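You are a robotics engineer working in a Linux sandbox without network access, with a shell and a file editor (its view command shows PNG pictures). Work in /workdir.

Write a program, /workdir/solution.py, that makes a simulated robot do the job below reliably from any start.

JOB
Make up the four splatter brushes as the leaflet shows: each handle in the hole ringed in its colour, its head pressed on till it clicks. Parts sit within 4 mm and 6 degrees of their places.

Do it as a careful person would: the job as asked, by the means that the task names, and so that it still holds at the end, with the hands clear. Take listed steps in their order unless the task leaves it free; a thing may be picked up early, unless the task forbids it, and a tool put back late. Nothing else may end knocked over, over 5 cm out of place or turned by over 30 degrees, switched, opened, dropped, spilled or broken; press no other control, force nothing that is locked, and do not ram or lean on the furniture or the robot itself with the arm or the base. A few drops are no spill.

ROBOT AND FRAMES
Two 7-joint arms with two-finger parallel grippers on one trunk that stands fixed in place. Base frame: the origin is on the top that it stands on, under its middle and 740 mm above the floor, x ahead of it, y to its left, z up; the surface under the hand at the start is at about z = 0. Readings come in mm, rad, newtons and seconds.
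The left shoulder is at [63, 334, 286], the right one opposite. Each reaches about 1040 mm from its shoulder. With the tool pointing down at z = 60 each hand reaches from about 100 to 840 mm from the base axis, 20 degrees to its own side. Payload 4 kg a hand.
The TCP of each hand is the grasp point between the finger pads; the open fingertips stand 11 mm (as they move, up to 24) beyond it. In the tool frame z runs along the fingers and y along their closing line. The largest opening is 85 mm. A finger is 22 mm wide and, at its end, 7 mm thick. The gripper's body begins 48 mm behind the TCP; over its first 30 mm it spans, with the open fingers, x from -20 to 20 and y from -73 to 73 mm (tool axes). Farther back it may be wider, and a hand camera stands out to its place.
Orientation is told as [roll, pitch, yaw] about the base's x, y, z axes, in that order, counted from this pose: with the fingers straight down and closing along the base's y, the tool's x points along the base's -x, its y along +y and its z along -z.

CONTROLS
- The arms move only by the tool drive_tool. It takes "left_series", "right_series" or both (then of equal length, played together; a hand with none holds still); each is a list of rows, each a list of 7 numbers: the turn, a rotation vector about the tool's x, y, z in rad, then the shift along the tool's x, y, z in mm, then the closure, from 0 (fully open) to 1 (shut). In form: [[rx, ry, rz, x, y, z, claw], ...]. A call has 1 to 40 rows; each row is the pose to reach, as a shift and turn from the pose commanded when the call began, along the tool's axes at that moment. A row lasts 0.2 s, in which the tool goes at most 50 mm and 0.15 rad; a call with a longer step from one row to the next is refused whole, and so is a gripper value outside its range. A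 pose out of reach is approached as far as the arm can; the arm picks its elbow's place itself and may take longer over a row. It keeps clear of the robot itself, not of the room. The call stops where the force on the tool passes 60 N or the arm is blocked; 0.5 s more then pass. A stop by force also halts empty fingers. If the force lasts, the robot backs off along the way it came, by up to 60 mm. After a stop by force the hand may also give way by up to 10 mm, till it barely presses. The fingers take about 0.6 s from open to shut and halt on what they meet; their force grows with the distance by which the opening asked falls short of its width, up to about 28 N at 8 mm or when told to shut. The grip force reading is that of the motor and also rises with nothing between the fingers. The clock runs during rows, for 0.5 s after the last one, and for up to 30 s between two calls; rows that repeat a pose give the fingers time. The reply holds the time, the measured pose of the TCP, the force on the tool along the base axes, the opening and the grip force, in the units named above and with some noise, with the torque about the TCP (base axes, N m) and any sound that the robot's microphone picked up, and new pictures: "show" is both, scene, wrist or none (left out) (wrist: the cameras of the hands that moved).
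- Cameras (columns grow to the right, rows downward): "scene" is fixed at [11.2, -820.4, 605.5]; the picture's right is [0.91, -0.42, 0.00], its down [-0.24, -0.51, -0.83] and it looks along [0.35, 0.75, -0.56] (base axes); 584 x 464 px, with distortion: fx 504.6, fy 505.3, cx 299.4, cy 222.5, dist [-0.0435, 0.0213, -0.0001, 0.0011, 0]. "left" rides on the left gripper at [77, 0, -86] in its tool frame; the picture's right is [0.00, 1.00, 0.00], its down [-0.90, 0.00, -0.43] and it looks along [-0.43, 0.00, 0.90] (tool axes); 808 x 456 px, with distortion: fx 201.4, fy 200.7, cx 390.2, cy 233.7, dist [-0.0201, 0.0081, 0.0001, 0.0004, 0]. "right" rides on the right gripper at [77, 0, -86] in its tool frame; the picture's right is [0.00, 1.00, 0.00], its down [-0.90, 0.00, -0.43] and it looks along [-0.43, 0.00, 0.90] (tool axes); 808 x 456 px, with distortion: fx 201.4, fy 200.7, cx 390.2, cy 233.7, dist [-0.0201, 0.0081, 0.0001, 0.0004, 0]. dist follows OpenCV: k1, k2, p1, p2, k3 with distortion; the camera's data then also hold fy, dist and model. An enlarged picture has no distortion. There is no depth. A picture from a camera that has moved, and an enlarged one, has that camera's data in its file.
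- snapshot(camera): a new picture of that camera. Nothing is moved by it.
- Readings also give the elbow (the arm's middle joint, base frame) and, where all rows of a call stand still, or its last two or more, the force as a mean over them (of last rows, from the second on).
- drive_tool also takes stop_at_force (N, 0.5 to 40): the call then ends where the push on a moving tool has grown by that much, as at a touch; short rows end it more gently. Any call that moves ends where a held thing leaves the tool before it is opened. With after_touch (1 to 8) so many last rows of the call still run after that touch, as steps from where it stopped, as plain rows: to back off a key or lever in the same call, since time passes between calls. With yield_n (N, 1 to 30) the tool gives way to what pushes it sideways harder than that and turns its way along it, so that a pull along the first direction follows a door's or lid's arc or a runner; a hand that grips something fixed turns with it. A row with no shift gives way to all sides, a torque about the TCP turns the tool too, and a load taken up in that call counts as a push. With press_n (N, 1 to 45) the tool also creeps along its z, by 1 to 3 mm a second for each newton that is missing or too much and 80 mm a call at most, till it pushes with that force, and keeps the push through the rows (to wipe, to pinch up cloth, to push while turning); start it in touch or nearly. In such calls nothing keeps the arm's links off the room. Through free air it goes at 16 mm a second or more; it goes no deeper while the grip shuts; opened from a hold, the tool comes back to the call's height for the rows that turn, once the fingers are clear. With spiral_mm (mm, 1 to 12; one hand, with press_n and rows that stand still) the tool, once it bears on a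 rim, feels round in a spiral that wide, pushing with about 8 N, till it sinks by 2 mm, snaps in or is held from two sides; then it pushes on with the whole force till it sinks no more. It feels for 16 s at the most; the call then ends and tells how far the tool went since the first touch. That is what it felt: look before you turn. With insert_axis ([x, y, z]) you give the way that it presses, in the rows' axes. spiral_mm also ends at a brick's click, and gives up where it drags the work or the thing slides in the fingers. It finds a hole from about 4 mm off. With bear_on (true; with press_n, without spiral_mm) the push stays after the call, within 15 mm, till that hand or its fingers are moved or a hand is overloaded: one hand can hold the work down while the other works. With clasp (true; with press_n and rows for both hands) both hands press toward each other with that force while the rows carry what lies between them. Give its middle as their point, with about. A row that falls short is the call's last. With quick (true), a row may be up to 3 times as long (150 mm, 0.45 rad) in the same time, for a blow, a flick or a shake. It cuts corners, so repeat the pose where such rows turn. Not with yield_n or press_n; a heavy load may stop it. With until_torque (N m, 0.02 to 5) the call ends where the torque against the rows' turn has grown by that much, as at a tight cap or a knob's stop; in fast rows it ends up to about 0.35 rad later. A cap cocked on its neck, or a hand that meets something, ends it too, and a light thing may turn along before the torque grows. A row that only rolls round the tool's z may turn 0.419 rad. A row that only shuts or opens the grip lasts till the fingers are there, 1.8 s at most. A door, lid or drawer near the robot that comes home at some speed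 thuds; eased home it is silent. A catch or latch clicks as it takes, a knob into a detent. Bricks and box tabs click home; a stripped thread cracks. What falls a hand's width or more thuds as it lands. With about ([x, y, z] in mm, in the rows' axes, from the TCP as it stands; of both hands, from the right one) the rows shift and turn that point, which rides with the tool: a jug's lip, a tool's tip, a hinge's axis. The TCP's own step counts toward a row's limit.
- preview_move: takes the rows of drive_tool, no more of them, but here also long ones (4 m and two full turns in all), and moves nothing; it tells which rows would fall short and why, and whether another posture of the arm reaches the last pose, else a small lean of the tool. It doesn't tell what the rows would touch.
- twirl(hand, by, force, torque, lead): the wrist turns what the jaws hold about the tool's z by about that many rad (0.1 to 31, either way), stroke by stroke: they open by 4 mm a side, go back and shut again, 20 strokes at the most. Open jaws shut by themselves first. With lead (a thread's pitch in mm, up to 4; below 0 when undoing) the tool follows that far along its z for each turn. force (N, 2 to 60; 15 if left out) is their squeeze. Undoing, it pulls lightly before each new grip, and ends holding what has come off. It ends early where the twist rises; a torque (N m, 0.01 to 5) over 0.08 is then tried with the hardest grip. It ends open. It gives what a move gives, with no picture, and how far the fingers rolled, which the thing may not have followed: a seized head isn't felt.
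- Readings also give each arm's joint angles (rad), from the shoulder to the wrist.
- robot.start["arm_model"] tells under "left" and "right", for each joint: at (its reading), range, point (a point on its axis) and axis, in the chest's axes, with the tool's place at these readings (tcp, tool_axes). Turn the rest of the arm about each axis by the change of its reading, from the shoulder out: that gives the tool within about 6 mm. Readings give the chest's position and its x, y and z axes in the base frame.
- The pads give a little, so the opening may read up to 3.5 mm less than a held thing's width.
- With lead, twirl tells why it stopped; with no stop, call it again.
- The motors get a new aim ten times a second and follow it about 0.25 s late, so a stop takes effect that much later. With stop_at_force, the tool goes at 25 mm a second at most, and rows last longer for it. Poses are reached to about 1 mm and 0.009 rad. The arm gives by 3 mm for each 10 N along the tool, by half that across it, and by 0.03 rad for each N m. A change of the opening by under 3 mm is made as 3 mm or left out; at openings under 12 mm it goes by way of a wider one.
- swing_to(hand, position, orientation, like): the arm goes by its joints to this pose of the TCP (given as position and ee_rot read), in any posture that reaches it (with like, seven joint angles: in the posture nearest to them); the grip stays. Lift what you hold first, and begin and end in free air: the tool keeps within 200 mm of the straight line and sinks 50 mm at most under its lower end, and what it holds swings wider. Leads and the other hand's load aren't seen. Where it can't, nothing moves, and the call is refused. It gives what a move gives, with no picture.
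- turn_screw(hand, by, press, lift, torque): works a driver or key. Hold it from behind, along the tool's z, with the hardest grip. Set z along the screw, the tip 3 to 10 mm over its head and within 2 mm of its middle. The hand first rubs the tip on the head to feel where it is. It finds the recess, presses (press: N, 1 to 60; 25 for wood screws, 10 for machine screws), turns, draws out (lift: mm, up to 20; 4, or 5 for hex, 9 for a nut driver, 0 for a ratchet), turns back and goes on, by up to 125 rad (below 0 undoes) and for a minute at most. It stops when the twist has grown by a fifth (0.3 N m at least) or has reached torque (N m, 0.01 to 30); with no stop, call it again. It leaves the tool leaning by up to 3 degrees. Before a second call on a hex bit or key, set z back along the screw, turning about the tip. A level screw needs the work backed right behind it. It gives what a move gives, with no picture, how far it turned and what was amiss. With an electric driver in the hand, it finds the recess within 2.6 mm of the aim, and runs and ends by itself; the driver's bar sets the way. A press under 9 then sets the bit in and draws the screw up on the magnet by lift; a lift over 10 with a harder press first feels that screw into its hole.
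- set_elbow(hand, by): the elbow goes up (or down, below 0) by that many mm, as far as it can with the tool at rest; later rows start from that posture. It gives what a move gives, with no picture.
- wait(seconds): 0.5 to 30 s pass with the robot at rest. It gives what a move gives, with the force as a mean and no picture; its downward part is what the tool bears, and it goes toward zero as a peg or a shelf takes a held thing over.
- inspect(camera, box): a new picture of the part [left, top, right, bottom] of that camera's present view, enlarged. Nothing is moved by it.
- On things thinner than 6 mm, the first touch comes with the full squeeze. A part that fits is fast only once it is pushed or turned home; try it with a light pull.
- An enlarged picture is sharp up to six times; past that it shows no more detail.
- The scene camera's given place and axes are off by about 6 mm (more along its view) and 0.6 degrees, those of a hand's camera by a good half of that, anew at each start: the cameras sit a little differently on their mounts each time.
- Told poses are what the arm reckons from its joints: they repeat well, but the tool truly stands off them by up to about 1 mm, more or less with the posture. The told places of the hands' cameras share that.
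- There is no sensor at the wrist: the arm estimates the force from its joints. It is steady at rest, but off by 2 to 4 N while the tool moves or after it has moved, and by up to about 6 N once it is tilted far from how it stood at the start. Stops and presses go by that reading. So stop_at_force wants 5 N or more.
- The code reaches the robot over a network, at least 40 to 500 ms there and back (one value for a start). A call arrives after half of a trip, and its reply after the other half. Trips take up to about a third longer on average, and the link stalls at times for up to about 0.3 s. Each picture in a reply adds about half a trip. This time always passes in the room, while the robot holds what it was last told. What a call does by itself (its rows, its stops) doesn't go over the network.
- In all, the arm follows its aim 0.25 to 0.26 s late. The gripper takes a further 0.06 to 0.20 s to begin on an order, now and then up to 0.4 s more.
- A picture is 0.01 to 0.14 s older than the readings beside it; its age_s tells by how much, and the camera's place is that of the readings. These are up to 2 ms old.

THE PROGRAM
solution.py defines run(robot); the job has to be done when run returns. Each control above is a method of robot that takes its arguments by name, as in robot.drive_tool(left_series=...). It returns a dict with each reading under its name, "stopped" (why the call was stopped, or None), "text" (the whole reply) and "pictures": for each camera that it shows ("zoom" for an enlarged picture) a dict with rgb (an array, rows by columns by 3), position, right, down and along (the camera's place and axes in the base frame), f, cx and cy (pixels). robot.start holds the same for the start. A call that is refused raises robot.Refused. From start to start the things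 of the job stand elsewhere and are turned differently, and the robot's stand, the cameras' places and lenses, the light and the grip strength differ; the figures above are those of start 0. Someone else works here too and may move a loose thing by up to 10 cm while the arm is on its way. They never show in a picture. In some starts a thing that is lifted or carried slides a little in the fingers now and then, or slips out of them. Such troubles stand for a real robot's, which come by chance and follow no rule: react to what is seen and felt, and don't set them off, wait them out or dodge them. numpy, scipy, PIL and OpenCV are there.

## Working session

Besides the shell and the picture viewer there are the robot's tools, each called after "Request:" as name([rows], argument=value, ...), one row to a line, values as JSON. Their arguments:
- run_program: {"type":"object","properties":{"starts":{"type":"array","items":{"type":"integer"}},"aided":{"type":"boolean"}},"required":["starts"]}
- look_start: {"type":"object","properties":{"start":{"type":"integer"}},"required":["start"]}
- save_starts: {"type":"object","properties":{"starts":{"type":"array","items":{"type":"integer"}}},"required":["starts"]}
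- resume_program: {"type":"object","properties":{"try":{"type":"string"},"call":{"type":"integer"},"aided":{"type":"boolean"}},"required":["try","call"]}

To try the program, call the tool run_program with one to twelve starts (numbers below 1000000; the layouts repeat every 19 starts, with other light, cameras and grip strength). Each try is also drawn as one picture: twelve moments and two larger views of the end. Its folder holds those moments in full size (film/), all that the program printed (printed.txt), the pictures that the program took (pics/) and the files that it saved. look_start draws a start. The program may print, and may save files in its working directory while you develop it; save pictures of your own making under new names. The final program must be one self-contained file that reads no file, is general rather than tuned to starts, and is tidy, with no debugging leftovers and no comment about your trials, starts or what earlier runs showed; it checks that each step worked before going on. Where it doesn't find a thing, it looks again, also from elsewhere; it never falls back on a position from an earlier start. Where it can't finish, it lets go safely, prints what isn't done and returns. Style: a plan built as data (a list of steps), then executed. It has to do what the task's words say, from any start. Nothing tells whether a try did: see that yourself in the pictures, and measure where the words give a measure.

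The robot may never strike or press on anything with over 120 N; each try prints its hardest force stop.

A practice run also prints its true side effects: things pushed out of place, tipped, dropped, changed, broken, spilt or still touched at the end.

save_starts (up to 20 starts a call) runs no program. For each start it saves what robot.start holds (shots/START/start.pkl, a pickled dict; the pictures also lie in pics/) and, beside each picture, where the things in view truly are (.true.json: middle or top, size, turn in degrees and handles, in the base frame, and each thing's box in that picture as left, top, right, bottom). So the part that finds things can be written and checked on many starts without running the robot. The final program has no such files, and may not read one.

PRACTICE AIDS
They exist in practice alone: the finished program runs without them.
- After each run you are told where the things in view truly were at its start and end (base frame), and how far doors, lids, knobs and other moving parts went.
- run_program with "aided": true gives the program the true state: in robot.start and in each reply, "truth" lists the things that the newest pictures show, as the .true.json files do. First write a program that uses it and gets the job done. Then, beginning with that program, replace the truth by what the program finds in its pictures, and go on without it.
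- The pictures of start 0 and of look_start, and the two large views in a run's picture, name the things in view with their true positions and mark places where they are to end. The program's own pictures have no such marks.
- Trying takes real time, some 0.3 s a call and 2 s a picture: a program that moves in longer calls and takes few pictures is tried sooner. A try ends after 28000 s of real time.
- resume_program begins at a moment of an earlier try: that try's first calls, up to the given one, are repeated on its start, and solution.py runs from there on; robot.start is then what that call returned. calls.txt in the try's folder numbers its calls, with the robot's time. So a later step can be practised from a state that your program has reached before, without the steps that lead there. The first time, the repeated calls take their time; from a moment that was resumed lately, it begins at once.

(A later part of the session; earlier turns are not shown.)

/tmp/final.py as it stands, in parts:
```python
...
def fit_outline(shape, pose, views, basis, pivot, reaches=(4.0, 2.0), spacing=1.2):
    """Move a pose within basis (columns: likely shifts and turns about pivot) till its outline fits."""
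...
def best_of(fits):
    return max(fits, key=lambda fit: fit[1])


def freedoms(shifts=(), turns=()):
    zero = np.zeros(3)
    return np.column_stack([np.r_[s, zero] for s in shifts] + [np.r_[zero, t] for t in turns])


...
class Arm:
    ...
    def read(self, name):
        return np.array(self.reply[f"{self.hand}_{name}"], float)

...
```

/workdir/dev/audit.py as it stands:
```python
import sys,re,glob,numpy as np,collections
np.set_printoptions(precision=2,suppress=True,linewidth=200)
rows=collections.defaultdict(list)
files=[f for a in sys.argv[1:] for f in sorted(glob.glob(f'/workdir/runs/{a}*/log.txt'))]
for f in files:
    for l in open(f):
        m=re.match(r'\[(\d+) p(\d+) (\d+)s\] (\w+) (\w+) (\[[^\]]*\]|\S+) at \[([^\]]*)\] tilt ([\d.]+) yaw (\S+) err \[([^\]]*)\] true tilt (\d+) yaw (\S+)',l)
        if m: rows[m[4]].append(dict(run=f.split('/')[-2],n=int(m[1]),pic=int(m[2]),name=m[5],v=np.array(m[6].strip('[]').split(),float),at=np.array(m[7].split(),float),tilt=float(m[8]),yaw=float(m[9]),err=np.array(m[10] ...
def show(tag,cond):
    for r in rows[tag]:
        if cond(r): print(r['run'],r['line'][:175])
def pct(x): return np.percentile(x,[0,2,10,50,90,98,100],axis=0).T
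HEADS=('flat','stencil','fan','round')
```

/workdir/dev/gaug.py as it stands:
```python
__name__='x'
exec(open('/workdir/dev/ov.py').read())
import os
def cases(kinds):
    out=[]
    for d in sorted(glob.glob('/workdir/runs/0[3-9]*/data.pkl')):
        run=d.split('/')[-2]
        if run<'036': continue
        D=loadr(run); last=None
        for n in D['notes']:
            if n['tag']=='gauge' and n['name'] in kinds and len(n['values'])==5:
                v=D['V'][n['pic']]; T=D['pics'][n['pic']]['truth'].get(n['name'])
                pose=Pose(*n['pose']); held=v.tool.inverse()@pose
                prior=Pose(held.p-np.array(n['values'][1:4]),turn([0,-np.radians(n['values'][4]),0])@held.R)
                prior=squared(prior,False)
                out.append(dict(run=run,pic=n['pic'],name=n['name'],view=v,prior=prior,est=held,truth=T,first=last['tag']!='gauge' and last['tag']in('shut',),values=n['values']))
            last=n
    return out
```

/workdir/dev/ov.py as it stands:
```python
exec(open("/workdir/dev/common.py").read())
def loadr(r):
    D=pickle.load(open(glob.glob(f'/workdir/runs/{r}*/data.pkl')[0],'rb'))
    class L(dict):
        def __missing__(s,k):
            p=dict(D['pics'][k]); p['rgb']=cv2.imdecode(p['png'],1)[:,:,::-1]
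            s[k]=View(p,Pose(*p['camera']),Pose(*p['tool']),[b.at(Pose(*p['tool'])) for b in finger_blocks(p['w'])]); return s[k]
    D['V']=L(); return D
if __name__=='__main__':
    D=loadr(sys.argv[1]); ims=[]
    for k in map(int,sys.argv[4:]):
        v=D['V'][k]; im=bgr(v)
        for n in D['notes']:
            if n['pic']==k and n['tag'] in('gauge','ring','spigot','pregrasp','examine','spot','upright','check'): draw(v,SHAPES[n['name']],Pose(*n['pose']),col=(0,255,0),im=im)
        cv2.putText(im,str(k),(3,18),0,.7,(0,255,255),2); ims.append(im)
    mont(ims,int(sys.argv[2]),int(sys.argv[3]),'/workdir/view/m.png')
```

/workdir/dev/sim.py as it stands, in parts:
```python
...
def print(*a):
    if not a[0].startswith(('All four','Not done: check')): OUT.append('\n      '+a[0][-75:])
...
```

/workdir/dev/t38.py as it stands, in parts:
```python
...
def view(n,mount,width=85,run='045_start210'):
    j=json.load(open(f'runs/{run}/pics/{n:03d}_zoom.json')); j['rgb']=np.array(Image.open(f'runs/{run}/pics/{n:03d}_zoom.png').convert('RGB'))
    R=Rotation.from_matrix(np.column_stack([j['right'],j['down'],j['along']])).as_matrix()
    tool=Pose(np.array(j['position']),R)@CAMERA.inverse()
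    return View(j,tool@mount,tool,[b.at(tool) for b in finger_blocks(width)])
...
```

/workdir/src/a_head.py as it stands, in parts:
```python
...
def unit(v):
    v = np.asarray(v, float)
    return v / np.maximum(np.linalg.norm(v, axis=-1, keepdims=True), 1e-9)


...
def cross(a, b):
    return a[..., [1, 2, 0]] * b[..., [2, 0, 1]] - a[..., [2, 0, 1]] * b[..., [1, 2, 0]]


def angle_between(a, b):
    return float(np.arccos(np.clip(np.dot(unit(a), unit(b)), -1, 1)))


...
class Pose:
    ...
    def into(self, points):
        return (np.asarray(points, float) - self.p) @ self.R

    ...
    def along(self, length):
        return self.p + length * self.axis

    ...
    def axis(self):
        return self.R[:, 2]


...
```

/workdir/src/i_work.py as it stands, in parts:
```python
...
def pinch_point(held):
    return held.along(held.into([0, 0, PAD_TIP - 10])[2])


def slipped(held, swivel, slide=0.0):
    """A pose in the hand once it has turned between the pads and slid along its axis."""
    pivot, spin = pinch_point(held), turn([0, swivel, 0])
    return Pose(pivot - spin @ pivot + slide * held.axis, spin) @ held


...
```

```bash
cd /workdir && grep -n "fan" runs/052_start304/log.txt | cut -c1-200 | head -60; python /tmp/a.py 036 037 038 044 046 052 | cut -c1-220
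```

```text
37:[222 p61 648s] spot fan [0.07 0.3  0.44 0.31] at [ 495.8 -367.4   13. ] tilt 111.9 yaw 82.0 err [-1.2 -0.4 -0. ] true tilt 111 yaw 83.0
76:[361 p90 1004s] spot fan [0.39 0.27] at [ 496.1 -367.3   12.6] tilt 112.1 yaw 82.0 err [-0.9 -0.3 -0.4] true tilt 111 yaw 83.0
77:[364 p91 1015s] pregrasp fan [ 0.42 -1.    6.5  90.   -0.2  -0.09 -0.54] at [ 495.6 -367.4   12.8] tilt 112.1 yaw 82.1 err [-1.4 -0.4 -0.2] true tilt 111 yaw 83.0
78:[366 p91 1020s] shut fan [17.1  2.3 -2.2 -0.8] at [ 495.6 -367.4   12.8] tilt 112.1 yaw 82.1 err [-1.4  0.6 -1.2] true tilt 108 yaw 85.0
79:[370 p92 1032s] gauge fan [ 0.42 -0.73  0.11  0.51  2.59] at [ 484.6 -529.9   60. ] tilt 87.4 yaw -99.4 err [ 1.6 -0.9 -1. ] true tilt 86 yaw -101.0
81:[371 p92 1034s] down fan [32.03  2.3  -2.5  -0.9 ] at [ 484.2 -529.    41.7] tilt 88.7 yaw -99.0 err [ 3.2 -9.  33.7] true tilt 94 yaw 119.0
82:Trouble while trying to press the fan head onto the black handle: the fan head slipped out of the fingers
84:[391 p98 1089s] spot fan [0.34 0.25] at [ 481.2 -520.1    7.4] tilt 96.3 yaw -61.3 err [ 0.2 -0.1  0.4] true tilt 96 yaw 118.0
85:[397 p101 1108s] spot fan [0.32 0.22] at [ 481.1 -520.1    7.4] tilt 96.4 yaw -61.2 err [ 0.1 -0.1  0.4] true tilt 96 yaw 118.0
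86:[401 p102 1123s] pregrasp fan [ 0.33 -1.    0.69 60.   -0.19  0.14  0.08] at [ 480.9 -519.9    7.5] tilt 96.4 yaw -61.3 err [-0.1  0.1  0.5] true tilt 96 yaw 118.0
87:[403 p102 1127s] shut fan [17.1  0.8 -4.4 -0.6] at [ 480.9 -519.9    7.5] tilt 96.4 yaw -61.3 err [ 0.9  0.1 -0.5] true tilt 93 yaw 122.0
88:[408 p103 1144s] gauge fan [0.35 0.14 0.37 0.84 2.6 ] at [ 556.  -331.9   77. ] tilt 2.5 yaw -179.9 err [ 0.   0.1 -1. ] true tilt 3 yaw 9.0
89:[410 p103 1150s] down fan [-0.6  2.2 -5.3  2.1] at [ 556.5 -331.9   27.1] tilt 0.2 yaw -179.9 err [ 0.5  0.1 -0.9] true tilt 1 yaw 9.0
90:[422 p106 1177s] upright fan 0.24 at [ 556.6 -331.3   28.2] tilt 4.4 yaw -174.3 err [-0.4 -0.3  0.2] true tilt 0 yaw 9.0
91:[425 p107 1188s] pregrasp fan [ 0.25 -1.    0.    0.    0.85  0.35  0.1 ] at [ 555.7 -331.8   28.2] tilt 4.4 yaw -174.3 err [-1.3 -0.8  0.2] true tilt 0 yaw 9.0
92:[427 p107 1192s] shut fan [ 3.7  2.1 -1.4  0.4] at [ 555.7 -331.8   28.2] tilt 4.4 yaw -174.3 err [-1.3  0.2  0.2] true tilt 1 yaw 6.0
93:[432 p108 1207s] gauge fan [0.34 1.52 1.2  1.48 1.56] at [364.6 -66.5 173.8] tilt 1.8 yaw 76.9 err [-0.4 -0.5  3.8] true tilt 4 yaw -103.0
95:[434 p108 1211s] mount fan [11.36 -0.2  -2.8  -1.4 ] at [366.1 -66.3 154.5] tilt 0.2 yaw 77.3 err [-0.9 -0.3  3.5] true tilt 6 yaw -102.0
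101:[439 p108 1218s] press fan [ 0.   5.   3.1  0.6 -4.9 16.1] at [367.8 -64.5 151.6] tilt 0.7 yaw 77.2 err [-0.2  0.5  3.6] true tilt 6 yaw -102.0
102:[440 p109 1218s] gauge fan [ 0.39 -0.35  0.28  0.55 -0.75] at [367.7 -64.5 151. ] tilt 1.2 yaw 77.2 err [-0.3  0.5  3. ] true tilt 6 yaw -102.0
103:Trouble while trying to press the fan head onto the black handle: the fan head did not click onto its handle
105:Trouble while trying to press the fan head onto the black handle: the right hand was stopped: stopped in row 8 (right hand): the force on the tool changed by as much as was asked; the commanded po
107:Trouble while trying to press the fan head onto the black handle: the right hand was stopped: stopped in row 3 (right hand): the force on the tool changed by as much as was asked; the commanded po
110:Trouble while trying to press the fan head onto the black handle: the right hand was stopped: stopped in row 2 (right hand): the force on the tool changed by as much as was asked; the commanded po
113:Trouble while trying to press the fan head onto the black handle: the right hand was stopped: stopped in row 2 (right hand): the force on the tool changed by as much as was asked; the commanded po
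115:Trouble while trying to press the fan head onto the black handle: the right hand was stopped: stopped in row 3 (right hand): the force on the tool changed by as much as was asked; the commanded po
118:Trouble while trying to press the fan head onto the black handle: the right hand was stopped: stopped in row 2 (right hand): the force on the tool changed by as much as was asked; the commanded po
120:Trouble while trying to press the fan head onto the black handle: the right hand was stopped: stopped in row 2 (right hand): the force on the tool changed by as much as was asked; the commanded po
122:Trouble while trying to press the fan head onto the black handle: the right hand was stopped: stopped in row 2 (right hand): the force on the tool changed by as much as was asked; the commanded po
125:Trouble while trying to press the fan head onto the black handle: the right hand was stopped: stopped in row 2 (right hand): the force on the tool changed by as much as was asked; the commanded po
127:Trouble while trying to press the fan head onto the black handle: the right hand was stopped: stopped in row 2 (right hand): the force on the tool changed by as much as was asked; the commanded po
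129:Trouble while trying to press the fan head onto the black handle: the right hand was stopped: stopped in row 3 (right hand): the force on the tool changed by as much as was asked; the commanded po
130:Not done: press the fan head onto the black handle
134:Not done: check the fan brush once more
flat 29 touch est [4.59 4.63 4.69 5.42 8.04 8.47 8.49] true [4.39 4.39 4.48 5.22 7.56 8.47 8.49] tilt [0.   0.   0.   0.   1.   1.44 2.  ]
   press clicked 29.0 30 steps [3.  3.  3.9 4.  5.  6.  6. ] force [ 5.7   6.11  6.89  9.15 11.6  20.76 33.4 ]
   final: fit [0.23 0.24 0.25 0.29 0.34 0.35 0.36] tilt [0.1  0.1  0.2  0.7  1.3  1.68 2.1 ] zerr [-1.7  -1.09 -0.9  -0.4   0.8   1.98  2.6 ] true tilt [0. 0. 0. 0. 1. 1. 1.]
   mat: fit [0.21 0.22 0.24 0.28 0.31 0.32 0.33] tilt [0.1  0.1  0.2  0.4  0.9  2.22 3.6 ] zerr [-0.9  -0.84 -0.7  -0.5   1.3   1.78  2.2 ] true tilt [0. 0. 0. 0. 0. 0. 0.]
stencil 28 touch est [3.85 3.86 4.08 4.92 7.32 9.1  9.58] true [3.98 4.04 4.28 5.15 7.38 7.98 8.29] tilt [0. 0. 0. 0. 1. 2. 2.]
   press clicked 28.0 28 steps [3.   3.54 4.   4.   5.   5.46 6.  ] force [ 6.5   6.55  7.5   9.05 11.49 12.49 12.6 ]
   final: fit [0.08 0.08 0.19 0.27 0.31 0.34 0.35] tilt [0.1  0.1  0.2  0.6  1.4  5.79 7.6 ] zerr [ -1.8   -1.52  -0.92  -0.3   28.04 135.42 136.7 ] true tilt [ 0.   0.   0.   0.  19.4 89.  89. ]
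   mat: fit [0.2  0.2  0.24 0.29 0.33 0.37 0.38] tilt [0.   0.   0.1  0.2  0.5  1.04 1.1 ] zerr [-1.   -1.   -0.79 -0.4   0.76  1.35  1.6 ] true tilt [0. 0. 0. 0. 0. 0. 0.]
fan 26 touch est [ 4.19  4.34  4.61  5.91  8.52 11.2  11.36] true [ 4.46  4.59  4.9   5.56  8.61  9.6  10.14] tilt [0. 0. 0. 1. 2. 4. 6.]
   press clicked 28.0 29 steps [0.  0.  2.4 4.  5.  6.  6. ] force [-0.9  -0.79  5.48  9.9  13.02 14.81 16.1 ]
   final: fit [0.22 0.23 0.25 0.3  0.33 0.35 0.38] tilt [0.   0.1  0.2  0.5  0.88 1.49 1.6 ] zerr [-1.2  -1.1  -0.88 -0.5   0.68  1.3   1.5 ] true tilt [0. 0. 0. 0. 1. 1. 1.]
   mat: fit [0.21 0.22 0.24 0.27 0.34 0.35 0.35] tilt [0.   0.   0.1  0.4  1.22 3.1  4.4 ] zerr [-1.3  -1.25 -1.   -0.4   0.96  1.34  1.5 ] true tilt [0. 0. 0. 0. 0. 0. 0.]
round 25 touch est [3.59 3.72 4.02 5.53 7.97 8.24 8.33] true [3.65 3.65 4.04 4.85 6.85 7.43 7.7 ] tilt [0. 0. 0. 0. 1. 1. 1.]
   press clicked 25.0 26 steps [3.  3.  3.5 4.5 5.  7.5 9. ] force [ 6.3   6.45  7.    9.8  12.35 25.25 37.7 ]
   final: fit [0.21 0.22 0.23 0.3  0.36 0.4  0.4 ] tilt [0.2  0.2  0.2  0.65 1.3  1.65 1.8 ] zerr [-2.1  -1.6  -0.75 -0.6   0.65  1.95  2.6 ] true tilt [0.  0.  0.  0.5 1.  1.5 2. ]
   mat: fit [0.08 0.08 0.22 0.28 0.35 0.36 0.36] tilt [0.   0.   0.1  0.3  0.68 7.73 8.5 ] zerr [-1.1  -1.   -0.86 -0.4   1.62  4.57  5.1 ] true tilt [0. 0. 0. 0. 0. 0. 0.]
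handles: fit [0.23 0.24 0.26 0.29 0.31 0.32 0.34] tilt [0.1  0.1  0.1  0.5  0.7  0.85 1.1 ] zerr [-1.8  -1.45 -0.9  -0.4   0.2   0.55  0.6 ] true tilt [0. 0. 0. 0. 0. 0. 0.]
052_start300 [423 p102 1279s] mount fan [11.04 -1.   -1.3   3.7 ] at [265.7  26.4 152.9] tilt 0.2 yaw -145.8 err [-0.3  1.4  0.9] true tilt 1 yaw -146.0
052_start304 [434 p108 1211s] mount fan [11.36 -0.2  -2.8  -1.4 ] at [366.1 -66.3 154.5] tilt 0.2 yaw 77.3 err [-0.9 -0.3  3.5] true tilt 6 yaw -102.0
052_start306 [565 p185 1840s] mount stencil [ 9.58  1.9  -0.6   0.6 ] at [325.6  26.9 151.6] tilt 0.6 yaw 161.9 err [ 3.6 -1.1  5.6] true tilt 2 yaw -108.0
052_start307 [350 p89 1040s] mount stencil [ 4.04  0.7  -1.   -0.1 ] at [326.2 106.  144.8] tilt 0.4 yaw -144.1 err [-0.8 -1.  -2.2] true tilt 1 yaw -79.0
037_start70 [562 p138 1512s] press flat [ 0.   6.   4.7 -0.1  1.3 33.4] at [ 223.6 -191.2  141.8] tilt 0.6 yaw -151.0 err [-0.4 -0.2 -0.2] true tilt 3 yaw -151.0
052_start300 [533 p123 1563s] press round [ 0.   9.   9.9  1.8 -2.6 37.7] at [219.1  -1.8 141.9] tilt 1.1 yaw -145.9 err [ 0.1  1.2 -2.1] true tilt 3 yaw -56.0
052_start304 [439 p108 1218s] press fan [ 0.   5.   3.1  0.6 -4.9 16.1] at [367.8 -64.5 151.6] tilt 0.7 yaw 77.2 err [-0.2  0.5  3.6] true tilt 6 yaw -102.0
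```

```bash
cd /workdir && sed -n '/def shaken_fit/,/^def /p;/def best_fit/,/^def /p;/def lying/,/^def /p' src/d_survey.py src/c_fit.py; cat dev/t40.py | head -30; grep -n "stencil" runs/052_start306/log.txt | cut -c1-200 | tail -22; nproc
```

```text
def lying(point, anchor, yaw, dip=0.0):
    """The pose of a part that lies with the place anchor mm up its axis at a point."""
    axis = np.cos(dip) * heading(yaw) - np.sin(dip) * UP
    return Pose(point - anchor * axis, axes_from(axis, heading(yaw + np.pi / 2)))


def fit_part(part, pose, views, spread, swing, reaches, spacing=1.2):
def shaken_fit(part, pose, views):
    """A close fit, started afresh from poses round about so that it does not rest on a wrong edge."""
    best = fit_part(part, pose, views, 2.0, 0.08, (3,))
    rolls = [level(0, 0, 0, roll) for roll in np.arange(1, 8) * np.pi / 8] * part.bladed
    tips = [Pose(25 * (UP - turn(way) @ UP), turn(way)) for way in 0.09 * np.vstack([np.eye(3)[:2], -np.eye(3)[:2]])]
    for shakes in (rolls, [level(0, 0, 2.5, 0), level(0, 0, -2.5, 0)] + tips, [level(0, 0, 0, 0)]):
        best = best_of([best] + [fit_part(part, best[0] @ shake, views, 1.0, 0.07, (2,)) for shake in shakes])
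    return best


def best_fit(part, guesses, views):
def best_fit(part, guesses, views):
    """Fit a part roughly from each guess, and closely from the best of them."""
    fits = sorted((fit_part(part, guess, views, 4.0, 0.17, (7, 3), 2.5) for guess in guesses), key=lambda fit: -fit[1])
    pose, _ = best_of(fit_part(part, pose, views, 2.0, 0.08, (3,)) for pose, _ in fits[:3])
    return shaken_fit(part, pose, views)


def tint_along(pose, views, low, high):
exec(open('/workdir/dev/gaug.py').read())
from multiprocessing import Pool
C=[c for c in cases(RINGS) if c['truth'] and c['first'] and c['truth']['tilt']<45]
def handle(r):
    return Part(sections=((0, 5.9, 5.9), (1.2, 6.7, 6.7), (SHOULDER, 6.7, 6.7),
                        (SHOULDER + 0.01, r, r), (105.9, r, r), (106.7, r-.65, r-.65)),
              creases=((0, 5.9, 5.9), (SHOULDER, 6.7, 6.7), (106.7, r-.65, r-.65)) * 3, barrel=SHOULDER)
def g(c,part,depth,sw,start=0):
    v=c['view']; tool=v.tool; before=c['prior']
    pivot=before.along(before.into([0,0,PAD_TIP-10])[2])
    (x,y,z),along=tool.R.T,tool.R@before.axis
    spin=turn([0,start,0]); slip=Pose(pivot-spin@pivot,spin)
    basis=freedoms([2.0*along,0.3*y,depth*cross(along,y)],[0.01*x,sw*y,0.01*z])
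    p,f=fit_outline(part,tool@slip@before,[v],basis,tool.out(pivot),(4,2))
    return np.r_[f,np.degrees(turn_between(tool.R@before.R,p.R)@y),(p.p-tool.out(before.p))@cross(along,y),(p.along(53.35)-c['truth']['centre'])@cross(along,y),c['truth']['tilt']]
def job(a):
    return np.array([g(c,handle(a[0]),*a[1:]) for c in C])
V=[(r,d,s) for r in (3.15,3.5) for d,s in ((0.8,0.05),(2.5,0.05),(2.5,0.02),(2.5,0.01),(2.5,0.001))]
out=map(job,V)
for a,R in zip(V,out):
    print(a,'fit mean %.3f min %.2f'%(R[:,0].mean(),R[:,0].min()),'swivel mean %.2f sd %.2f worst %.1f %.1f'%(R[:,1].mean(),R[:,1].std(),R[:,1].min(),R[:,1].max()),'centre err mean %.2f sd %.2f'%(R[:,3].mean(),R[:,3].std()), 'tilt2:',R[R[:,4]>=2,1])
84:[412 p133 1353s] spot stencil [-0.53  0.11 -0.01 -0.01] at [310.4  59.9  18.1] tilt 9.3 yaw 0.3 err [  3.4 161.9   1.1] true tilt 91 yaw 63.0
87:[432 p142 1429s] spot stencil [-0.09  0.32  0.25  0.15] at [ 307.1 -102.2   16.5] tilt 91.4 yaw -170.7 err [ 0.1 -0.2 -0.5] true tilt 91 yaw 63.0
90:[451 p151 1500s] spot stencil [-0.55  0.05  0.01 -0.  ] at [ 557.9 -550.     5.9] tilt 108.5 yaw -162.9 err [ 250.9 -448.   -11.1] true tilt 91 yaw 63.0
91:[458 p154 1525s] spot stencil [-0.54  0.12  0.07 -0.01] at [  45.2 -550.3    5.1] tilt 93.3 yaw 0.4 err [-261.8 -448.3  -11.9] true tilt 91 yaw 63.0
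92:[467 p157 1555s] spot stencil [-0.63  0.1   0.03  0.06] at [ 572.7 -119.4   19. ] tilt 30.6 yaw 90.8 err [265.7 -17.4   2. ] true tilt 91 yaw 63.0
93:[474 p160 1581s] spot stencil [-0.12  0.1  -0.16 -0.  ] at [218.8  97.1  12.5] tilt 89.5 yaw -107.4 err [-88.2 199.1  -4.5] true tilt 91 yaw 63.0
95:[489 p166 1633s] spot stencil [-0.57  0.06 -0.   -0.02] at [ 594.8 -618.5   27.4] tilt 3.3 yaw 90.0 err [ 287.8 -516.5   10.4] true tilt 91 yaw 63.0
105:[524 p176 1726s] spot stencil [0.3  0.23 0.14] at [ 306.9 -102.4   16.9] tilt 91.4 yaw -170.0 err [-0.1 -0.4 -0.1] true tilt 91 yaw 63.0
106:[527 p177 1739s] pregrasp stencil [ 0.39 -1.    4.32 65.   -0.04  0.05  0.  ] at [ 307.1 -102.3   16.9] tilt 91.4 yaw -170.1 err [ 0.1 -0.3 -0.1] true tilt 91 yaw 63.0
107:[529 p177 1744s] shut stencil [17.1  0.2 -0.1  0.2] at [ 307.1 -102.3   16.9] tilt 91.4 yaw -170.1 err [ 0.1 -0.3 -0.1] true tilt 91 yaw 77.0
108:[534 p178 1759s] gauge stencil [ 0.44 -0.14  0.36  0.29  0.21] at [ 447.3 -313.7   74.8] tilt 0.3 yaw 44.9 err [ 0.3 -0.7 -1.2] true tilt 1 yaw 136.0
109:[536 p178 1766s] down stencil [-0.46  0.4   0.1   0.3 ] at [ 447.8 -313.9   25.2] tilt 0.1 yaw 45.0 err [-0.2  0.1 -0.8] true tilt 0 yaw 136.0
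110:[548 p181 1796s] upright stencil 0.25 at [ 446.7 -313.7   26.4] tilt 0.0 yaw 45.0 err [-0.3 -0.7  0.4] true tilt 0 yaw 136.0
111:[552 p182 1813s] pregrasp stencil [ 0.42 -1.    0.    0.   -0.32 -0.55 -0.01] at [ 446.8 -314.3   26.4] tilt 0.0 yaw 45.0 err [-0.2 -1.3  0.4] true tilt 0 yaw 136.0
112:[554 p182 1818s] shut stencil [18.5  2.4 -1.4  0.5] at [ 446.8 -314.3   26.4] tilt 0.0 yaw 45.0 err [-0.2 -1.3  0.4] true tilt 1 yaw 136.0
113:[559 p183 1830s] gauge stencil [ 0.25  0.47  0.4  16.51 -5.15] at [326.9  27.1 157.4] tilt 5.2 yaw 161.6 err [ 3.9 -0.9  6.4] true tilt 0 yaw -109.0
115:[561 p184 1833s] gauge stencil [0.37 1.68 0.04 0.84 3.24] at [325.   27.7 173.6] tilt 3.4 yaw 161.8 err [ 3.  -1.3  6.6] true tilt 5 yaw -108.0
117:[563 p185 1835s] gauge stencil [ 0.39 -0.07  0.1   0.28  0.21] at [325.1  27.  173.2] tilt 0.5 yaw 161.9 err [ 3.1 -1.   5.2] true tilt 2 yaw -108.0
119:[565 p185 1840s] mount stencil [ 9.58  1.9  -0.6   0.6 ] at [325.6  26.9 151.6] tilt 0.6 yaw 161.9 err [ 3.6 -1.1  5.6] true tilt 2 yaw -108.0
124:[569 p185 1846s] press stencil [ 1.   4.  17.1  1.2 -1.7  9.4] at [326.1  28.  146.2] tilt 0.2 yaw 161.9 err [ 3.1 -1.   5.2] true tilt 2 yaw -108.0
125:[580 p188 1874s] upright stencil 0.27 at [325.1  27.8 140.9] tilt 0.6 yaw 161.9 err [ 0.1 -0.2 -0.1] true tilt 1 yaw -109.0
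192:[899 p250 2760s] upright stencil 0.21 at [325.4  27.9 140.4] tilt 1.1 yaw 161.9 err [ 0.4 -0.1 -0.6] true tilt 0 yaw -109.0
2
```

```bash
cd /workdir && cat > dev/t45.py <<'E'
exec(open('/workdir/dev/gaug.py').read())
C=[c for c in cases({**HEADS,**RINGS}) if c['truth']]
import pickle
for kind,pick in (('fitting',lambda c:abs(c['prior'].axis[2])>.95 and c['name'] in HEADS),('raising',lambda c:abs(c['prior'].axis[2])<.95 and c['name'] in HEADS),('handle',lambda c:c['name'] in RINGS)):
    R=[]
    for c in C:
        if pick(c) and c['first']:
            part=SHAPES[c['name']]; tool=c['view'].tool
            d=tool.into(c['truth']['centre'])-c['prior'].along(part.length/2)
            e=c['est'].along(part.length/2)-tool.into(c['truth']['centre'])
            R.append(np.r_[d,e])
            if np.linalg.norm(d)>3.5 or np.linalg.norm(e)>2.8: print(kind,c['run'],c['pic'],c['name'],'true move',d.round(1),'est err',e.round(1),'fit %.2f'%c['values'][0],'swivel est %.1f'%c['values'][4],'tilt',c['truth']['tilt'],'est tilt %.1f'%np.degrees(angle_between((tool@c['est']).axis,UP)))
    R=np.array(R); print(kind,len(R)); print(np.percentile(R,[5,25,50,75,95],axis=0).round(1))
E
python dev/t45.py
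```

```text
fitting 037_start70 81 flat true move [ 1.   0.4 15. ] est err [ 0.4 -0.1 -2.5] fit 0.37 swivel est 2.4 tilt 0 est tilt 2.6
fitting 037_start73 69 flat true move [0.4 0.5 4. ] est err [ 0.3 -0.5 -1.6] fit 0.40 swivel est 0.4 tilt 0 est tilt 0.6
fitting 052_start304 108 fan true move [0.2 0.4 5.3] est err [ 0.6  0.3 -3.8] fit 0.34 swivel est 1.6 tilt 4 est tilt 1.8
fitting 052_start306 114 flat true move [-0.8 -0.4 21.7] est err [ 3.   0.4 -9.7] fit 0.21 swivel est 3.9 tilt 0 est tilt 3.8
fitting 052_start306 183 stencil true move [-1.1  0.7 23. ] est err [ 3.9 -0.4 -6.4] fit 0.25 swivel est -5.1 tilt 0 est tilt 5.2
fitting 052_start307 89 stencil true move [ 1.7 -0.2 -1.9] est err [-1.4  0.4  2.8] fit 0.40 swivel est 0.9 tilt 0 est tilt 0.8
fitting 110
[[-1.1 -0.7 -1.6 -0.5 -0.9 -1.6]
 [-0.6 -0.3 -0.9 -0.1 -0.2 -0.4]
 [-0.1  0.1 -0.3  0.3  0.  -0. ]
 [ 0.2  0.4  0.2  0.6  0.4  0.4]
 [ 0.7  1.   2.4  1.2  0.9  1.2]]
raising 036_start58 106 stencil true move [ 1.8 -0.   0. ] est err [-2.9 -0.   2.3] fit 0.31 swivel est 1.2 tilt 2 est tilt 1.2
raising 036_start62 76 stencil true move [-0.5 -0.4 -0.2] est err [-4.3  0.5  4.9] fit 0.34 swivel est 5.5 tilt 6 est tilt 5.1
raising 036_start62 133 round true move [ 0.1 -0.1  0.5] est err [-1.7  0.2 -4.1] fit 0.32 swivel est 22.3 tilt 3 est tilt 22.0
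raising 036_start9 85 stencil true move [-0.4  0.5  0.1] est err [-1.7 -0.4  2.4] fit 0.36 swivel est -0.0 tilt 0 est tilt 0.1
raising 037_start74 78 stencil true move [-2.8 -1.3 -2. ] est err [1.7 1.6 2.2] fit 0.31 swivel est 0.5 tilt 2 est tilt 0.7
raising 037_start74 91 fan true move [-2.4 -2.3  0.6] est err [ 2.   2.5 -0.3] fit 0.49 swivel est 0.7 tilt 1 est tilt 0.4
raising 037_start74 104 round true move [-1.6 -2.5 -0.8] est err [2.3 2.5 0.5] fit 0.38 swivel est 0.1 tilt 1 est tilt 0.4
raising 044_start114 79 stencil true move [ 1.  -0.   0.1] est err [-2.5 -0.   2.1] fit 0.39 swivel est -0.1 tilt 0 est tilt 0.2
raising 052_start300 97 fan true move [-0.2 -0.6  0.8] est err [-3.9  0.7  3.4] fit 0.29 swivel est 1.5 tilt 3 est tilt 1.6
raising 052_start302 89 stencil true move [-0.2  0.2 -0.4] est err [-2.  -0.1  2.1] fit 0.36 swivel est 4.7 tilt 5 est tilt 4.7
raising 052_start303 97 fan true move [-5.7 -0.8 24.1] est err [-14.6   0.8 -11.2] fit 0.22 swivel est -49.4 tilt 136 est tilt 139.6
raising 052_start303 137 round true move [ 0.6 -0.6  0.2] est err [-0.7  0.6 -3.9] fit 0.34 swivel est 21.3 tilt 3 est tilt 21.6
raising 052_start306 223 fan true move [-0.7 -0.7  2.6] est err [ 1.5  0.9 -3. ] fit 0.24 swivel est 1.4 tilt 2 est tilt 1.4
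raising 052_start307 71 flat true move [-3.5  0.1  1.9] est err [ 0.5 -0.   0. ] fit 0.37 swivel est -9.1 tilt 8 est tilt 8.8
raising 052_start309 79 stencil true move [-0.5 -0.2 -0.5] est err [-1.9  0.3  2.6] fit 0.32 swivel est 7.3 tilt 8 est tilt 7.2
raising 137
[[-1.7 -1.1 -1.5 -1.8 -0.6 -1.5]
 [-0.5 -0.3 -0.8 -1.  -0.1 -0.3]
 [ 0.1 -0.  -0.2 -0.4  0.2  0.2]
 [ 0.7  0.3  0.2  0.4  0.6  0.8]
 [ 1.4  0.7  1.1  1.5  1.3  2.1]]
handle 133
[[-1.1 -0.8 -1.3 -1.4 -0.8 -0.3]
 [-0.4 -0.3 -0.6 -0.7 -0.3  0.3]
 [ 0.1  0.  -0.2 -0.4 -0.   0.8]
 [ 0.5  0.3  0.4 -0.1  0.4  1.3]
 [ 1.   0.7  0.9  0.6  0.8  1.7]]
```

```bash
cd /workdir && cat dev/ov.py | head -50; grep -n "round" runs/052_start303/log.txt | cut -c1-200 | tail -18; python dev/ov.py 052_start303 2 700 137 138
```

```text
exec(open("/workdir/dev/common.py").read())
def loadr(r):
    D=pickle.load(open(glob.glob(f'/workdir/runs/{r}*/data.pkl')[0],'rb'))
    class L(dict):
        def __missing__(s,k):
            p=dict(D['pics'][k]); p['rgb']=cv2.imdecode(p['png'],1)[:,:,::-1]
            s[k]=View(p,Pose(*p['camera']),Pose(*p['tool']),[b.at(Pose(*p['tool'])) for b in finger_blocks(p['w'])]); return s[k]
    D['V']=L(); return D
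if __name__=='__main__':
    D=loadr(sys.argv[1]); ims=[]
    for k in map(int,sys.argv[4:]):
        v=D['V'][k]; im=bgr(v)
        for n in D['notes']:
            if n['pic']==k and n['tag'] in('gauge','ring','spigot','pregrasp','examine','spot','upright','check'): draw(v,SHAPES[n['name']],Pose(*n['pose']),col=(0,255,0),im=im)
        cv2.putText(im,str(k),(3,18),0,.7,(0,255,255),2); ims.append(im)
    mont(ims,int(sys.argv[2]),int(sys.argv[3]),'/workdir/view/m.png')
115:[499 p131 1336s] shut round [17.1 -0.1  0.3  1.4] at [ 340.  -308.1   14.9] tilt 98.9 yaw -59.7 err [-1.   1.9 -1.1] true tilt 92 yaw 127.0
116:[503 p132 1344s] gauge round [0.49 0.46 0.15 1.37 8.46] at [ 483.9 -457.5   62.9] tilt 81.4 yaw -123.3 err [-0.1  1.5  1.9] true tilt 83 yaw 40.0
117:[505 p132 1350s] down round [ 0.82 -0.8  -0.9   2.8 ] at [ 484.2 -457.9   10. ] tilt 90.3 yaw -123.3 err [-0.8  1.1  2. ] true tilt 92 yaw 62.0
118:[516 p135 1374s] spot round [0.38] at [ 483.6 -458.6    7.2] tilt 97.7 yaw -123.1 err [-0.4  1.4  0.2] true tilt 98 yaw 84.0
119:[525 p136 1404s] pregrasp round [ 0.29  1.    2.8  55.   -0.42  0.31 -1.28] at [ 484.9 -458.8    7.7] tilt 97.7 yaw -123.5 err [0.9 1.2 0.7] true tilt 98 yaw 84.0
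121:[528 p136 1409s] shut round [16.3  3.   0.2  1.3] at [ 484.9 -458.8    7.7] tilt 97.7 yaw -123.5 err [0.9 1.2 0.7] true tilt 97 yaw 88.0
124:[535 p137 1431s] gauge round [ 0.34  7.66  0.01  3.92 21.31] at [ 463.8 -118.    81.6] tilt 21.6 yaw 135.1 err [-2.2 -3.   1.6] true tilt 3 yaw -122.0
125:Trouble while trying to press the round head onto the yellow handle: the round head has turned in the fingers
127:[546 p140 1474s] gauge round [0.44 0.13 0.09 0.14 0.05] at [502.2 424.5  79.2] tilt 0.1 yaw 180.0 err [ 0.2 -2.5  3.2] true tilt 20 yaw -75.0
128:[548 p140 1479s] down round [ 5.05 -1.6  -1.9   4.6 ] at [502.4 424.3  34.5] tilt 0.2 yaw 180.0 err [ 0.4 -2.7  3.5] true tilt 20 yaw -75.0
130:[572 p145 1550s] upright round 0.09 at [501.3 425.4  35.1] tilt 8.5 yaw 179.8 err [-1.7  8.4  5.1] true tilt 0 yaw -74.0
131:[578 p148 1565s] spot round [0.27] at [502.5 416.6  29.3] tilt 0.1 yaw 90.0 err [-0.5 -0.4 -0.7] true tilt 0 yaw -74.0
132:[582 p149 1581s] pregrasp round [0.41 1.   2.5  0.   0.17 0.04 0.06] at [502.5 416.8  29.4] tilt 0.1 yaw 90.0 err [-0.5 -0.2 -0.6] true tilt 0 yaw -74.0
133:[584 p149 1585s] shut round [9.5 1.1 0.8 2.4] at [502.5 416.8  29.4] tilt 0.1 yaw 90.0 err [ 0.5 -0.2 -0.6] true tilt 0 yaw -74.0
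134:[589 p150 1595s] gauge round [ 0.53  0.44 -0.01 -0.22  0.45] at [401.6   7.1 176.9] tilt 0.5 yaw 44.4 err [-0.4  0.1 -0.1] true tilt 0 yaw -119.0
138:[592 p150 1600s] mount round [ 5.08 -0.5  -1.    2.  ] at [401.6   7.2 149.3] tilt 0.2 yaw 44.4 err [-0.4  0.2  0.3] true tilt 1 yaw -120.0
144:[597 p150 1607s] press round [ 1.   5.  10.3  0.8 -1.4 11.8] at [403.7   6.5 143.8] tilt 0.4 yaw 44.4 err [ 0.7  0.5 -0.2] true tilt 1 yaw -122.0
145:[613 p153 1650s] upright round 0.34 at [399.8   8.2 145.9] tilt 0.2 yaw 44.4 err [-1.2  1.2  0.9] true tilt 0 yaw -122.0
```

View /workdir/view/m.png

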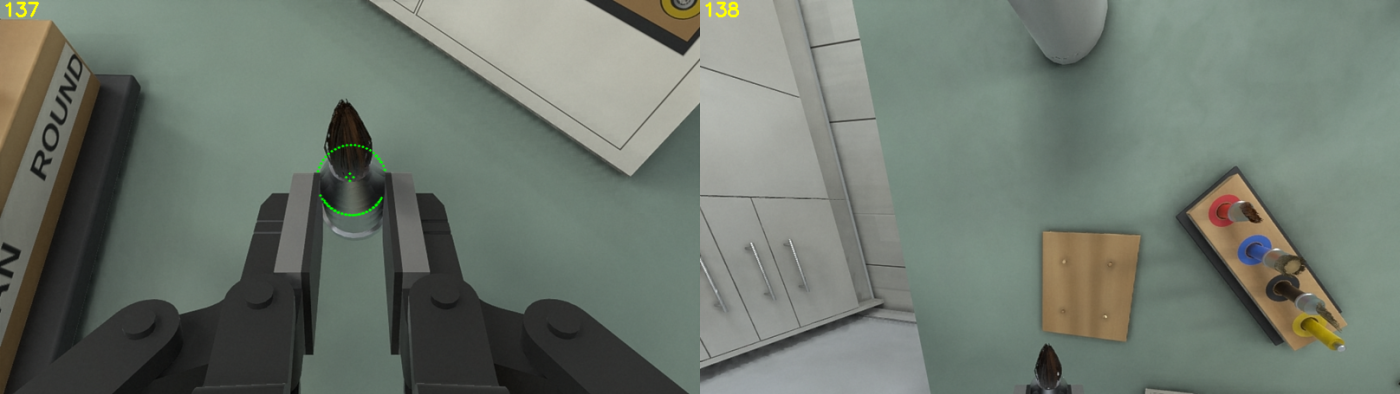

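```bash
cd /workdir && cat > dev/t46.py <<'E'
exec(open('/workdir/dev/gaug.py').read())
from multiprocessing import Pool
C=[c for c in cases({**HEADS,**RINGS}) if c['truth'] and c['first']]
def kind(c): return 'handle' if c['name'] in RINGS else 'fitting' if abs(c['prior'].axis[2])>.95 else 'raising'
def g(c,before,al0,al1,ac,slides,endon,bonus=0.03):
    part=SHAPES[c['name']]; view=c['view']; tool=view.tool
    (x,y,z),along=tool.R.T,tool.R@before.axis
    across, swing = (2.5, 0.04) if part is HANDLE else (ac, 0.05)
    def fit_after(swivel=0.0,slide=0.0):
        basis=freedoms([(al1 if slide else al0)*along,0.3*y,across*cross(along,y)],[0.01*x,swing*y,0.01*z])
        pose,fit=fit_outline(part,tool@slipped(before,swivel,slide),[view],basis,tool.out(pinch_point(before)),(4,2))
        side=np.linalg.norm(cross(pose.axis,unit(pose.along(20)-view.camera.p)))
        return pose,fit*(min(0.6+1.4*side,1) if endon else 1)
    pose,fit=fit_after()
    pose,fit=best_of([(pose,fit+bonus),*map(fit_after,(0.15,-0.15,0.35,-0.35)),*(fit_after(slide=s) for s in slides)])
    if fit<LEAST_FIT:
        pose,fit=best_of(fit_after(sw,s) for sw in np.arange(-1.5,1.6,0.15) for s in (0,-12))
    e=tool.R.T@(pose.along(part.length/2)-c['truth']['centre'])
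    return np.r_[fit,e,np.degrees(angle_between(pose.axis,UP))-c['truth']['tilt']]
def job(a):
    k,fake,opts=a
    S=[c for c in C if kind(c)==k]
    if fake: S=S[::3]
    R=np.array([g(c,slipped(c['prior'],0,fake),*opts) for c in S]); n=np.linalg.norm(R[:,1:4],axis=1)
    bad=[(S[i]['run'][-7:],S[i]['pic'],S[i]['name'][:2],R[i,1:].round(0).astype(int).tolist()) for i in np.argsort(-n)[:3]]
    return '%s fake %d %s: err3d med %.1f p90 %.1f max %.1f | x sd %.2f z sd %.2f | tilt sd %.1f max %.1f | %s'%(k,fake,opts,np.median(n),np.percentile(n,90),n.max(),R[:,1].std(),R[:,3].std(),R[:,4].std(),np.abs(R[:,4]).max(),bad)
if 1:
    V=[(2,2,0.8,(-10,-5,5),0),(2,6,0.8,(-24,-16,-8,5),1),(4,6,0.8,(-24,-16,-8,5),1),(4,6,0.5,(-24,-16,-8,5),1),(6,6,0.5,(-24,-16,-8,5),1)]
    J=[(k,f,o) for k,f in (('fitting',0),('fitting',4),('fitting',12),('raising',0)) for o in V]
    for s in map(job,J): print(s,flush=True)
E
time timeout 570 python dev/t46.py
```

```text
fitting fake 0 (2, 2, 0.8, (-10, -5, 5), 0): err3d med 0.9 p90 1.8 max 20.5 | x sd 0.85 z sd 2.23 | tilt sd 3.3 max 33.3 | [('tart306', 183, 'st', [6, -1, -19, 33]), ('tart306', 114, 'fl', [3, 0, -10, 4]), ('tart304', 108, 'fa', [1, 0, -4, -2])]
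fitting fake 0 (2, 6, 0.8, (-24, -16, -8, 5), 1): err3d med 0.9 p90 1.8 max 3.9 | x sd 0.58 z sd 0.88 | tilt sd 0.6 max 2.2 | [('tart304', 108, 'fa', [1, 0, -4, -2]), ('tart307', 89, 'st', [-1, 0, 3, 1]), ('tart303', 124, 'fa', [2, 1, -2, -1])]
fitting fake 0 (4, 6, 0.8, (-24, -16, -8, 5), 1): err3d med 0.9 p90 1.8 max 3.6 | x sd 0.59 z sd 0.84 | tilt sd 0.5 max 1.6 | [('tart307', 89, 'st', [-2, 0, 3, 1]), ('start74', 96, 'fa', [0, 2, 2, -1]), ('tart114', 115, 'ro', [0, -2, -1, 0])]
fitting fake 0 (4, 6, 0.5, (-24, -16, -8, 5), 1): err3d med 1.0 p90 1.7 max 3.7 | x sd 0.59 z sd 0.86 | tilt sd 0.6 max 1.6 | [('tart307', 89, 'st', [-2, 0, 3, 1]), ('start74', 96, 'fa', [0, 2, 3, -1]), ('tart114', 115, 'ro', [0, -2, -1, 0])]
fitting fake 0 (6, 6, 0.5, (-24, -16, -8, 5), 1): err3d med 1.0 p90 1.8 max 3.8 | x sd 0.59 z sd 0.88 | tilt sd 0.6 max 1.6 | [('tart307', 89, 'st', [-2, 0, 3, 1]), ('start74', 96, 'fa', [0, 2, 3, -1]), ('tart304', 108, 'fa', [-1, 0, 3, -1])]
fitting fake 4 (2, 2, 0.8, (-10, -5, 5), 0): err3d med 1.7 p90 2.4 max 2.9 | x sd 0.57 z sd 0.83 | tilt sd 0.5 max 1.2 | [('tart308', 71, 'fl', [2, 0, -2, 0]), ('tart305', 77, 'fl', [2, 0, -2, 1]), ('tart308', 115, 'ro', [1, 1, -2, 0])]
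fitting fake 4 (2, 6, 0.8, (-24, -16, -8, 5), 1): err3d med 1.7 p90 2.4 max 2.9 | x sd 0.58 z sd 0.86 | tilt sd 0.5 max 1.2 | [('tart308', 71, 'fl', [2, 0, -2, 0]), ('tart305', 77, 'fl', [2, 0, -2, 1]), ('tart308', 115, 'ro', [1, 1, -2, 0])]
fitting fake 4 (4, 6, 0.8, (-24, -16, -8, 5), 1): err3d med 1.0 p90 1.8 max 3.2 | x sd 0.60 z sd 0.82 | tilt sd 0.5 max 1.5 | [('tart307', 89, 'st', [-1, 0, 3, 1]), ('tart308', 71, 'fl', [1, 0, -2, 0]), ('tart308', 115, 'ro', [1, 1, -2, 0])]
fitting fake 4 (4, 6, 0.5, (-24, -16, -8, 5), 1): err3d med 0.9 p90 1.6 max 3.7 | x sd 0.60 z sd 0.82 | tilt sd 0.6 max 1.5 | [('tart307', 89, 'st', [-2, 0, 3, 1]), ('tart308', 71, 'fl', [1, 0, -1, 0]), ('tart308', 115, 'ro', [1, 1, -1, 0])]
fitting fake 4 (6, 6, 0.5, (-24, -16, -8, 5), 1): err3d med 1.0 p90 1.6 max 3.9 | x sd 0.61 z sd 0.83 | tilt sd 0.6 max 1.6 | [('tart307', 89, 'st', [-2, 0, 3, 1]), ('tart308', 71, 'fl', [1, 0, -1, 0]), ('tart308', 115, 'ro', [1, 1, -1, 0])]
fitting fake 12 (2, 2, 0.8, (-10, -5, 5), 0): err3d med 1.1 p90 2.2 max 3.0 | x sd 0.62 z sd 0.81 | tilt sd 0.5 max 1.5 | [('start72', 128, 'ro', [1, -1, -3, 0]), ('tart307', 89, 'st', [-1, 0, 2, 1]), ('start74', 83, 'st', [2, 1, -1, 0])]
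fitting fake 12 (2, 6, 0.8, (-24, -16, -8, 5), 1): err3d med 1.0 p90 1.6 max 3.5 | x sd 0.63 z sd 0.86 | tilt sd 0.5 max 1.6 | [('tart307', 89, 'st', [-2, 0, 3, 1]), ('tart308', 71, 'fl', [1, 0, -1, 0]), ('tart308', 115, 'ro', [1, 1, -1, 0])]
fitting fake 12 (4, 6, 0.8, (-24, -16, -8, 5), 1): err3d med 1.2 p90 1.8 max 3.5 | x sd 0.65 z sd 1.01 | tilt sd 0.6 max 1.6 | [('tart307', 89, 'st', [-2, 0, 3, 1]), ('tart308', 71, 'fl', [2, 0, -2, 0]), ('tart301', 71, 'fl', [0, 1, -2, 1])]
fitting fake 12 (4, 6, 0.5, (-24, -16, -8, 5), 1): err3d med 1.0 p90 1.6 max 3.9 | x sd 0.61 z sd 0.90 | tilt sd 0.6 max 1.6 | [('tart307', 89, 'st', [-2, 0, 3, 1]), ('tart308', 71, 'fl', [1, 0, -2, 0]), ('tart301', 71, 'fl', [0, 1, -1, 1])]
fitting fake 12 (6, 6, 0.5, (-24, -16, -8, 5), 1): err3d med 1.0 p90 1.6 max 3.9 | x sd 0.61 z sd 0.85 | tilt sd 0.6 max 1.6 | [('tart307', 89, 'st', [-2, 0, 3, 1]), ('tart308', 71, 'fl', [1, 0, -1, 0]), ('tart308', 115, 'ro', [1, 1, -1, 0])]
real	9m30.106s
user	3m8.350s
sys	1m40.399s
```

```bash
cd /workdir && python - <<'E'
s=open('dev/t46.py').read()
s=s[:s.index('if 1:')]+'''
V=[(2,2,0.8,(-10,-5,5),0),(4,4,0.6,(-24,-16,-8,6),1),(4,4,0.8,(-24,-16,-8,6),1),(2,5,0.8,(-24,-16,-8,6),1)]
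J={'a':[('raising',0,o) for o in V]+[('handle',0,o) for o in V[:2]],'b':[('fitting',0,o) for o in V[1:3]]+[('handle',0,V[3])]+[('handle',10,o) for o in (V[0],V[1],V[3])]+[('fitting',12,V[1])]}[sys.argv[1]]
for s in map(job,J): print(s,flush=True)
'''
open('dev/t47.py','w').write(s)
E
export OMP_NUM_THREADS=1 OPENBLAS_NUM_THREADS=1 MALLOC_MMAP_THRESHOLD_=1000000000 MALLOC_TRIM_THRESHOLD_=2000000000
(timeout 560 python dev/t47.py a > /tmp/ra.txt 2>&1 &) ; timeout 560 python dev/t47.py b > /tmp/rb.txt 2>&1; sleep 15; cat /tmp/ra.txt /tmp/rb.txt
```

```text
(no output)
```

```bash
cd /workdir && free -m; ps aux --sort=-%mem | head -5 | cut -c1-200; cat /tmp/ra.txt /tmp/rb.txt
```

```text
               total        used        free      shared  buff/cache   available
Mem:            3984         310        3740          13         114        3673
Swap:              0           0           0
USER       PID %CPU %MEM    VSZ   RSS TTY      STAT START   TIME COMMAND
root         1  0.4  0.3  67252 14280 ?        S<Ll Dec27   2:31 /process_api --firecracker-init --addr 0.0.0.0:2024 --max-ws-buffer-size 32768 --block-local-connections --log-vsock-port 5002 --contro
agent    10570  0.0  0.1   7112  4200 ?        R    02:25   0:00 ps aux --sort=-%mem
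agent      445  0.0  0.0   6108  3612 ?        Ss   Dec27   0:00 bash /dev/fd/3
```

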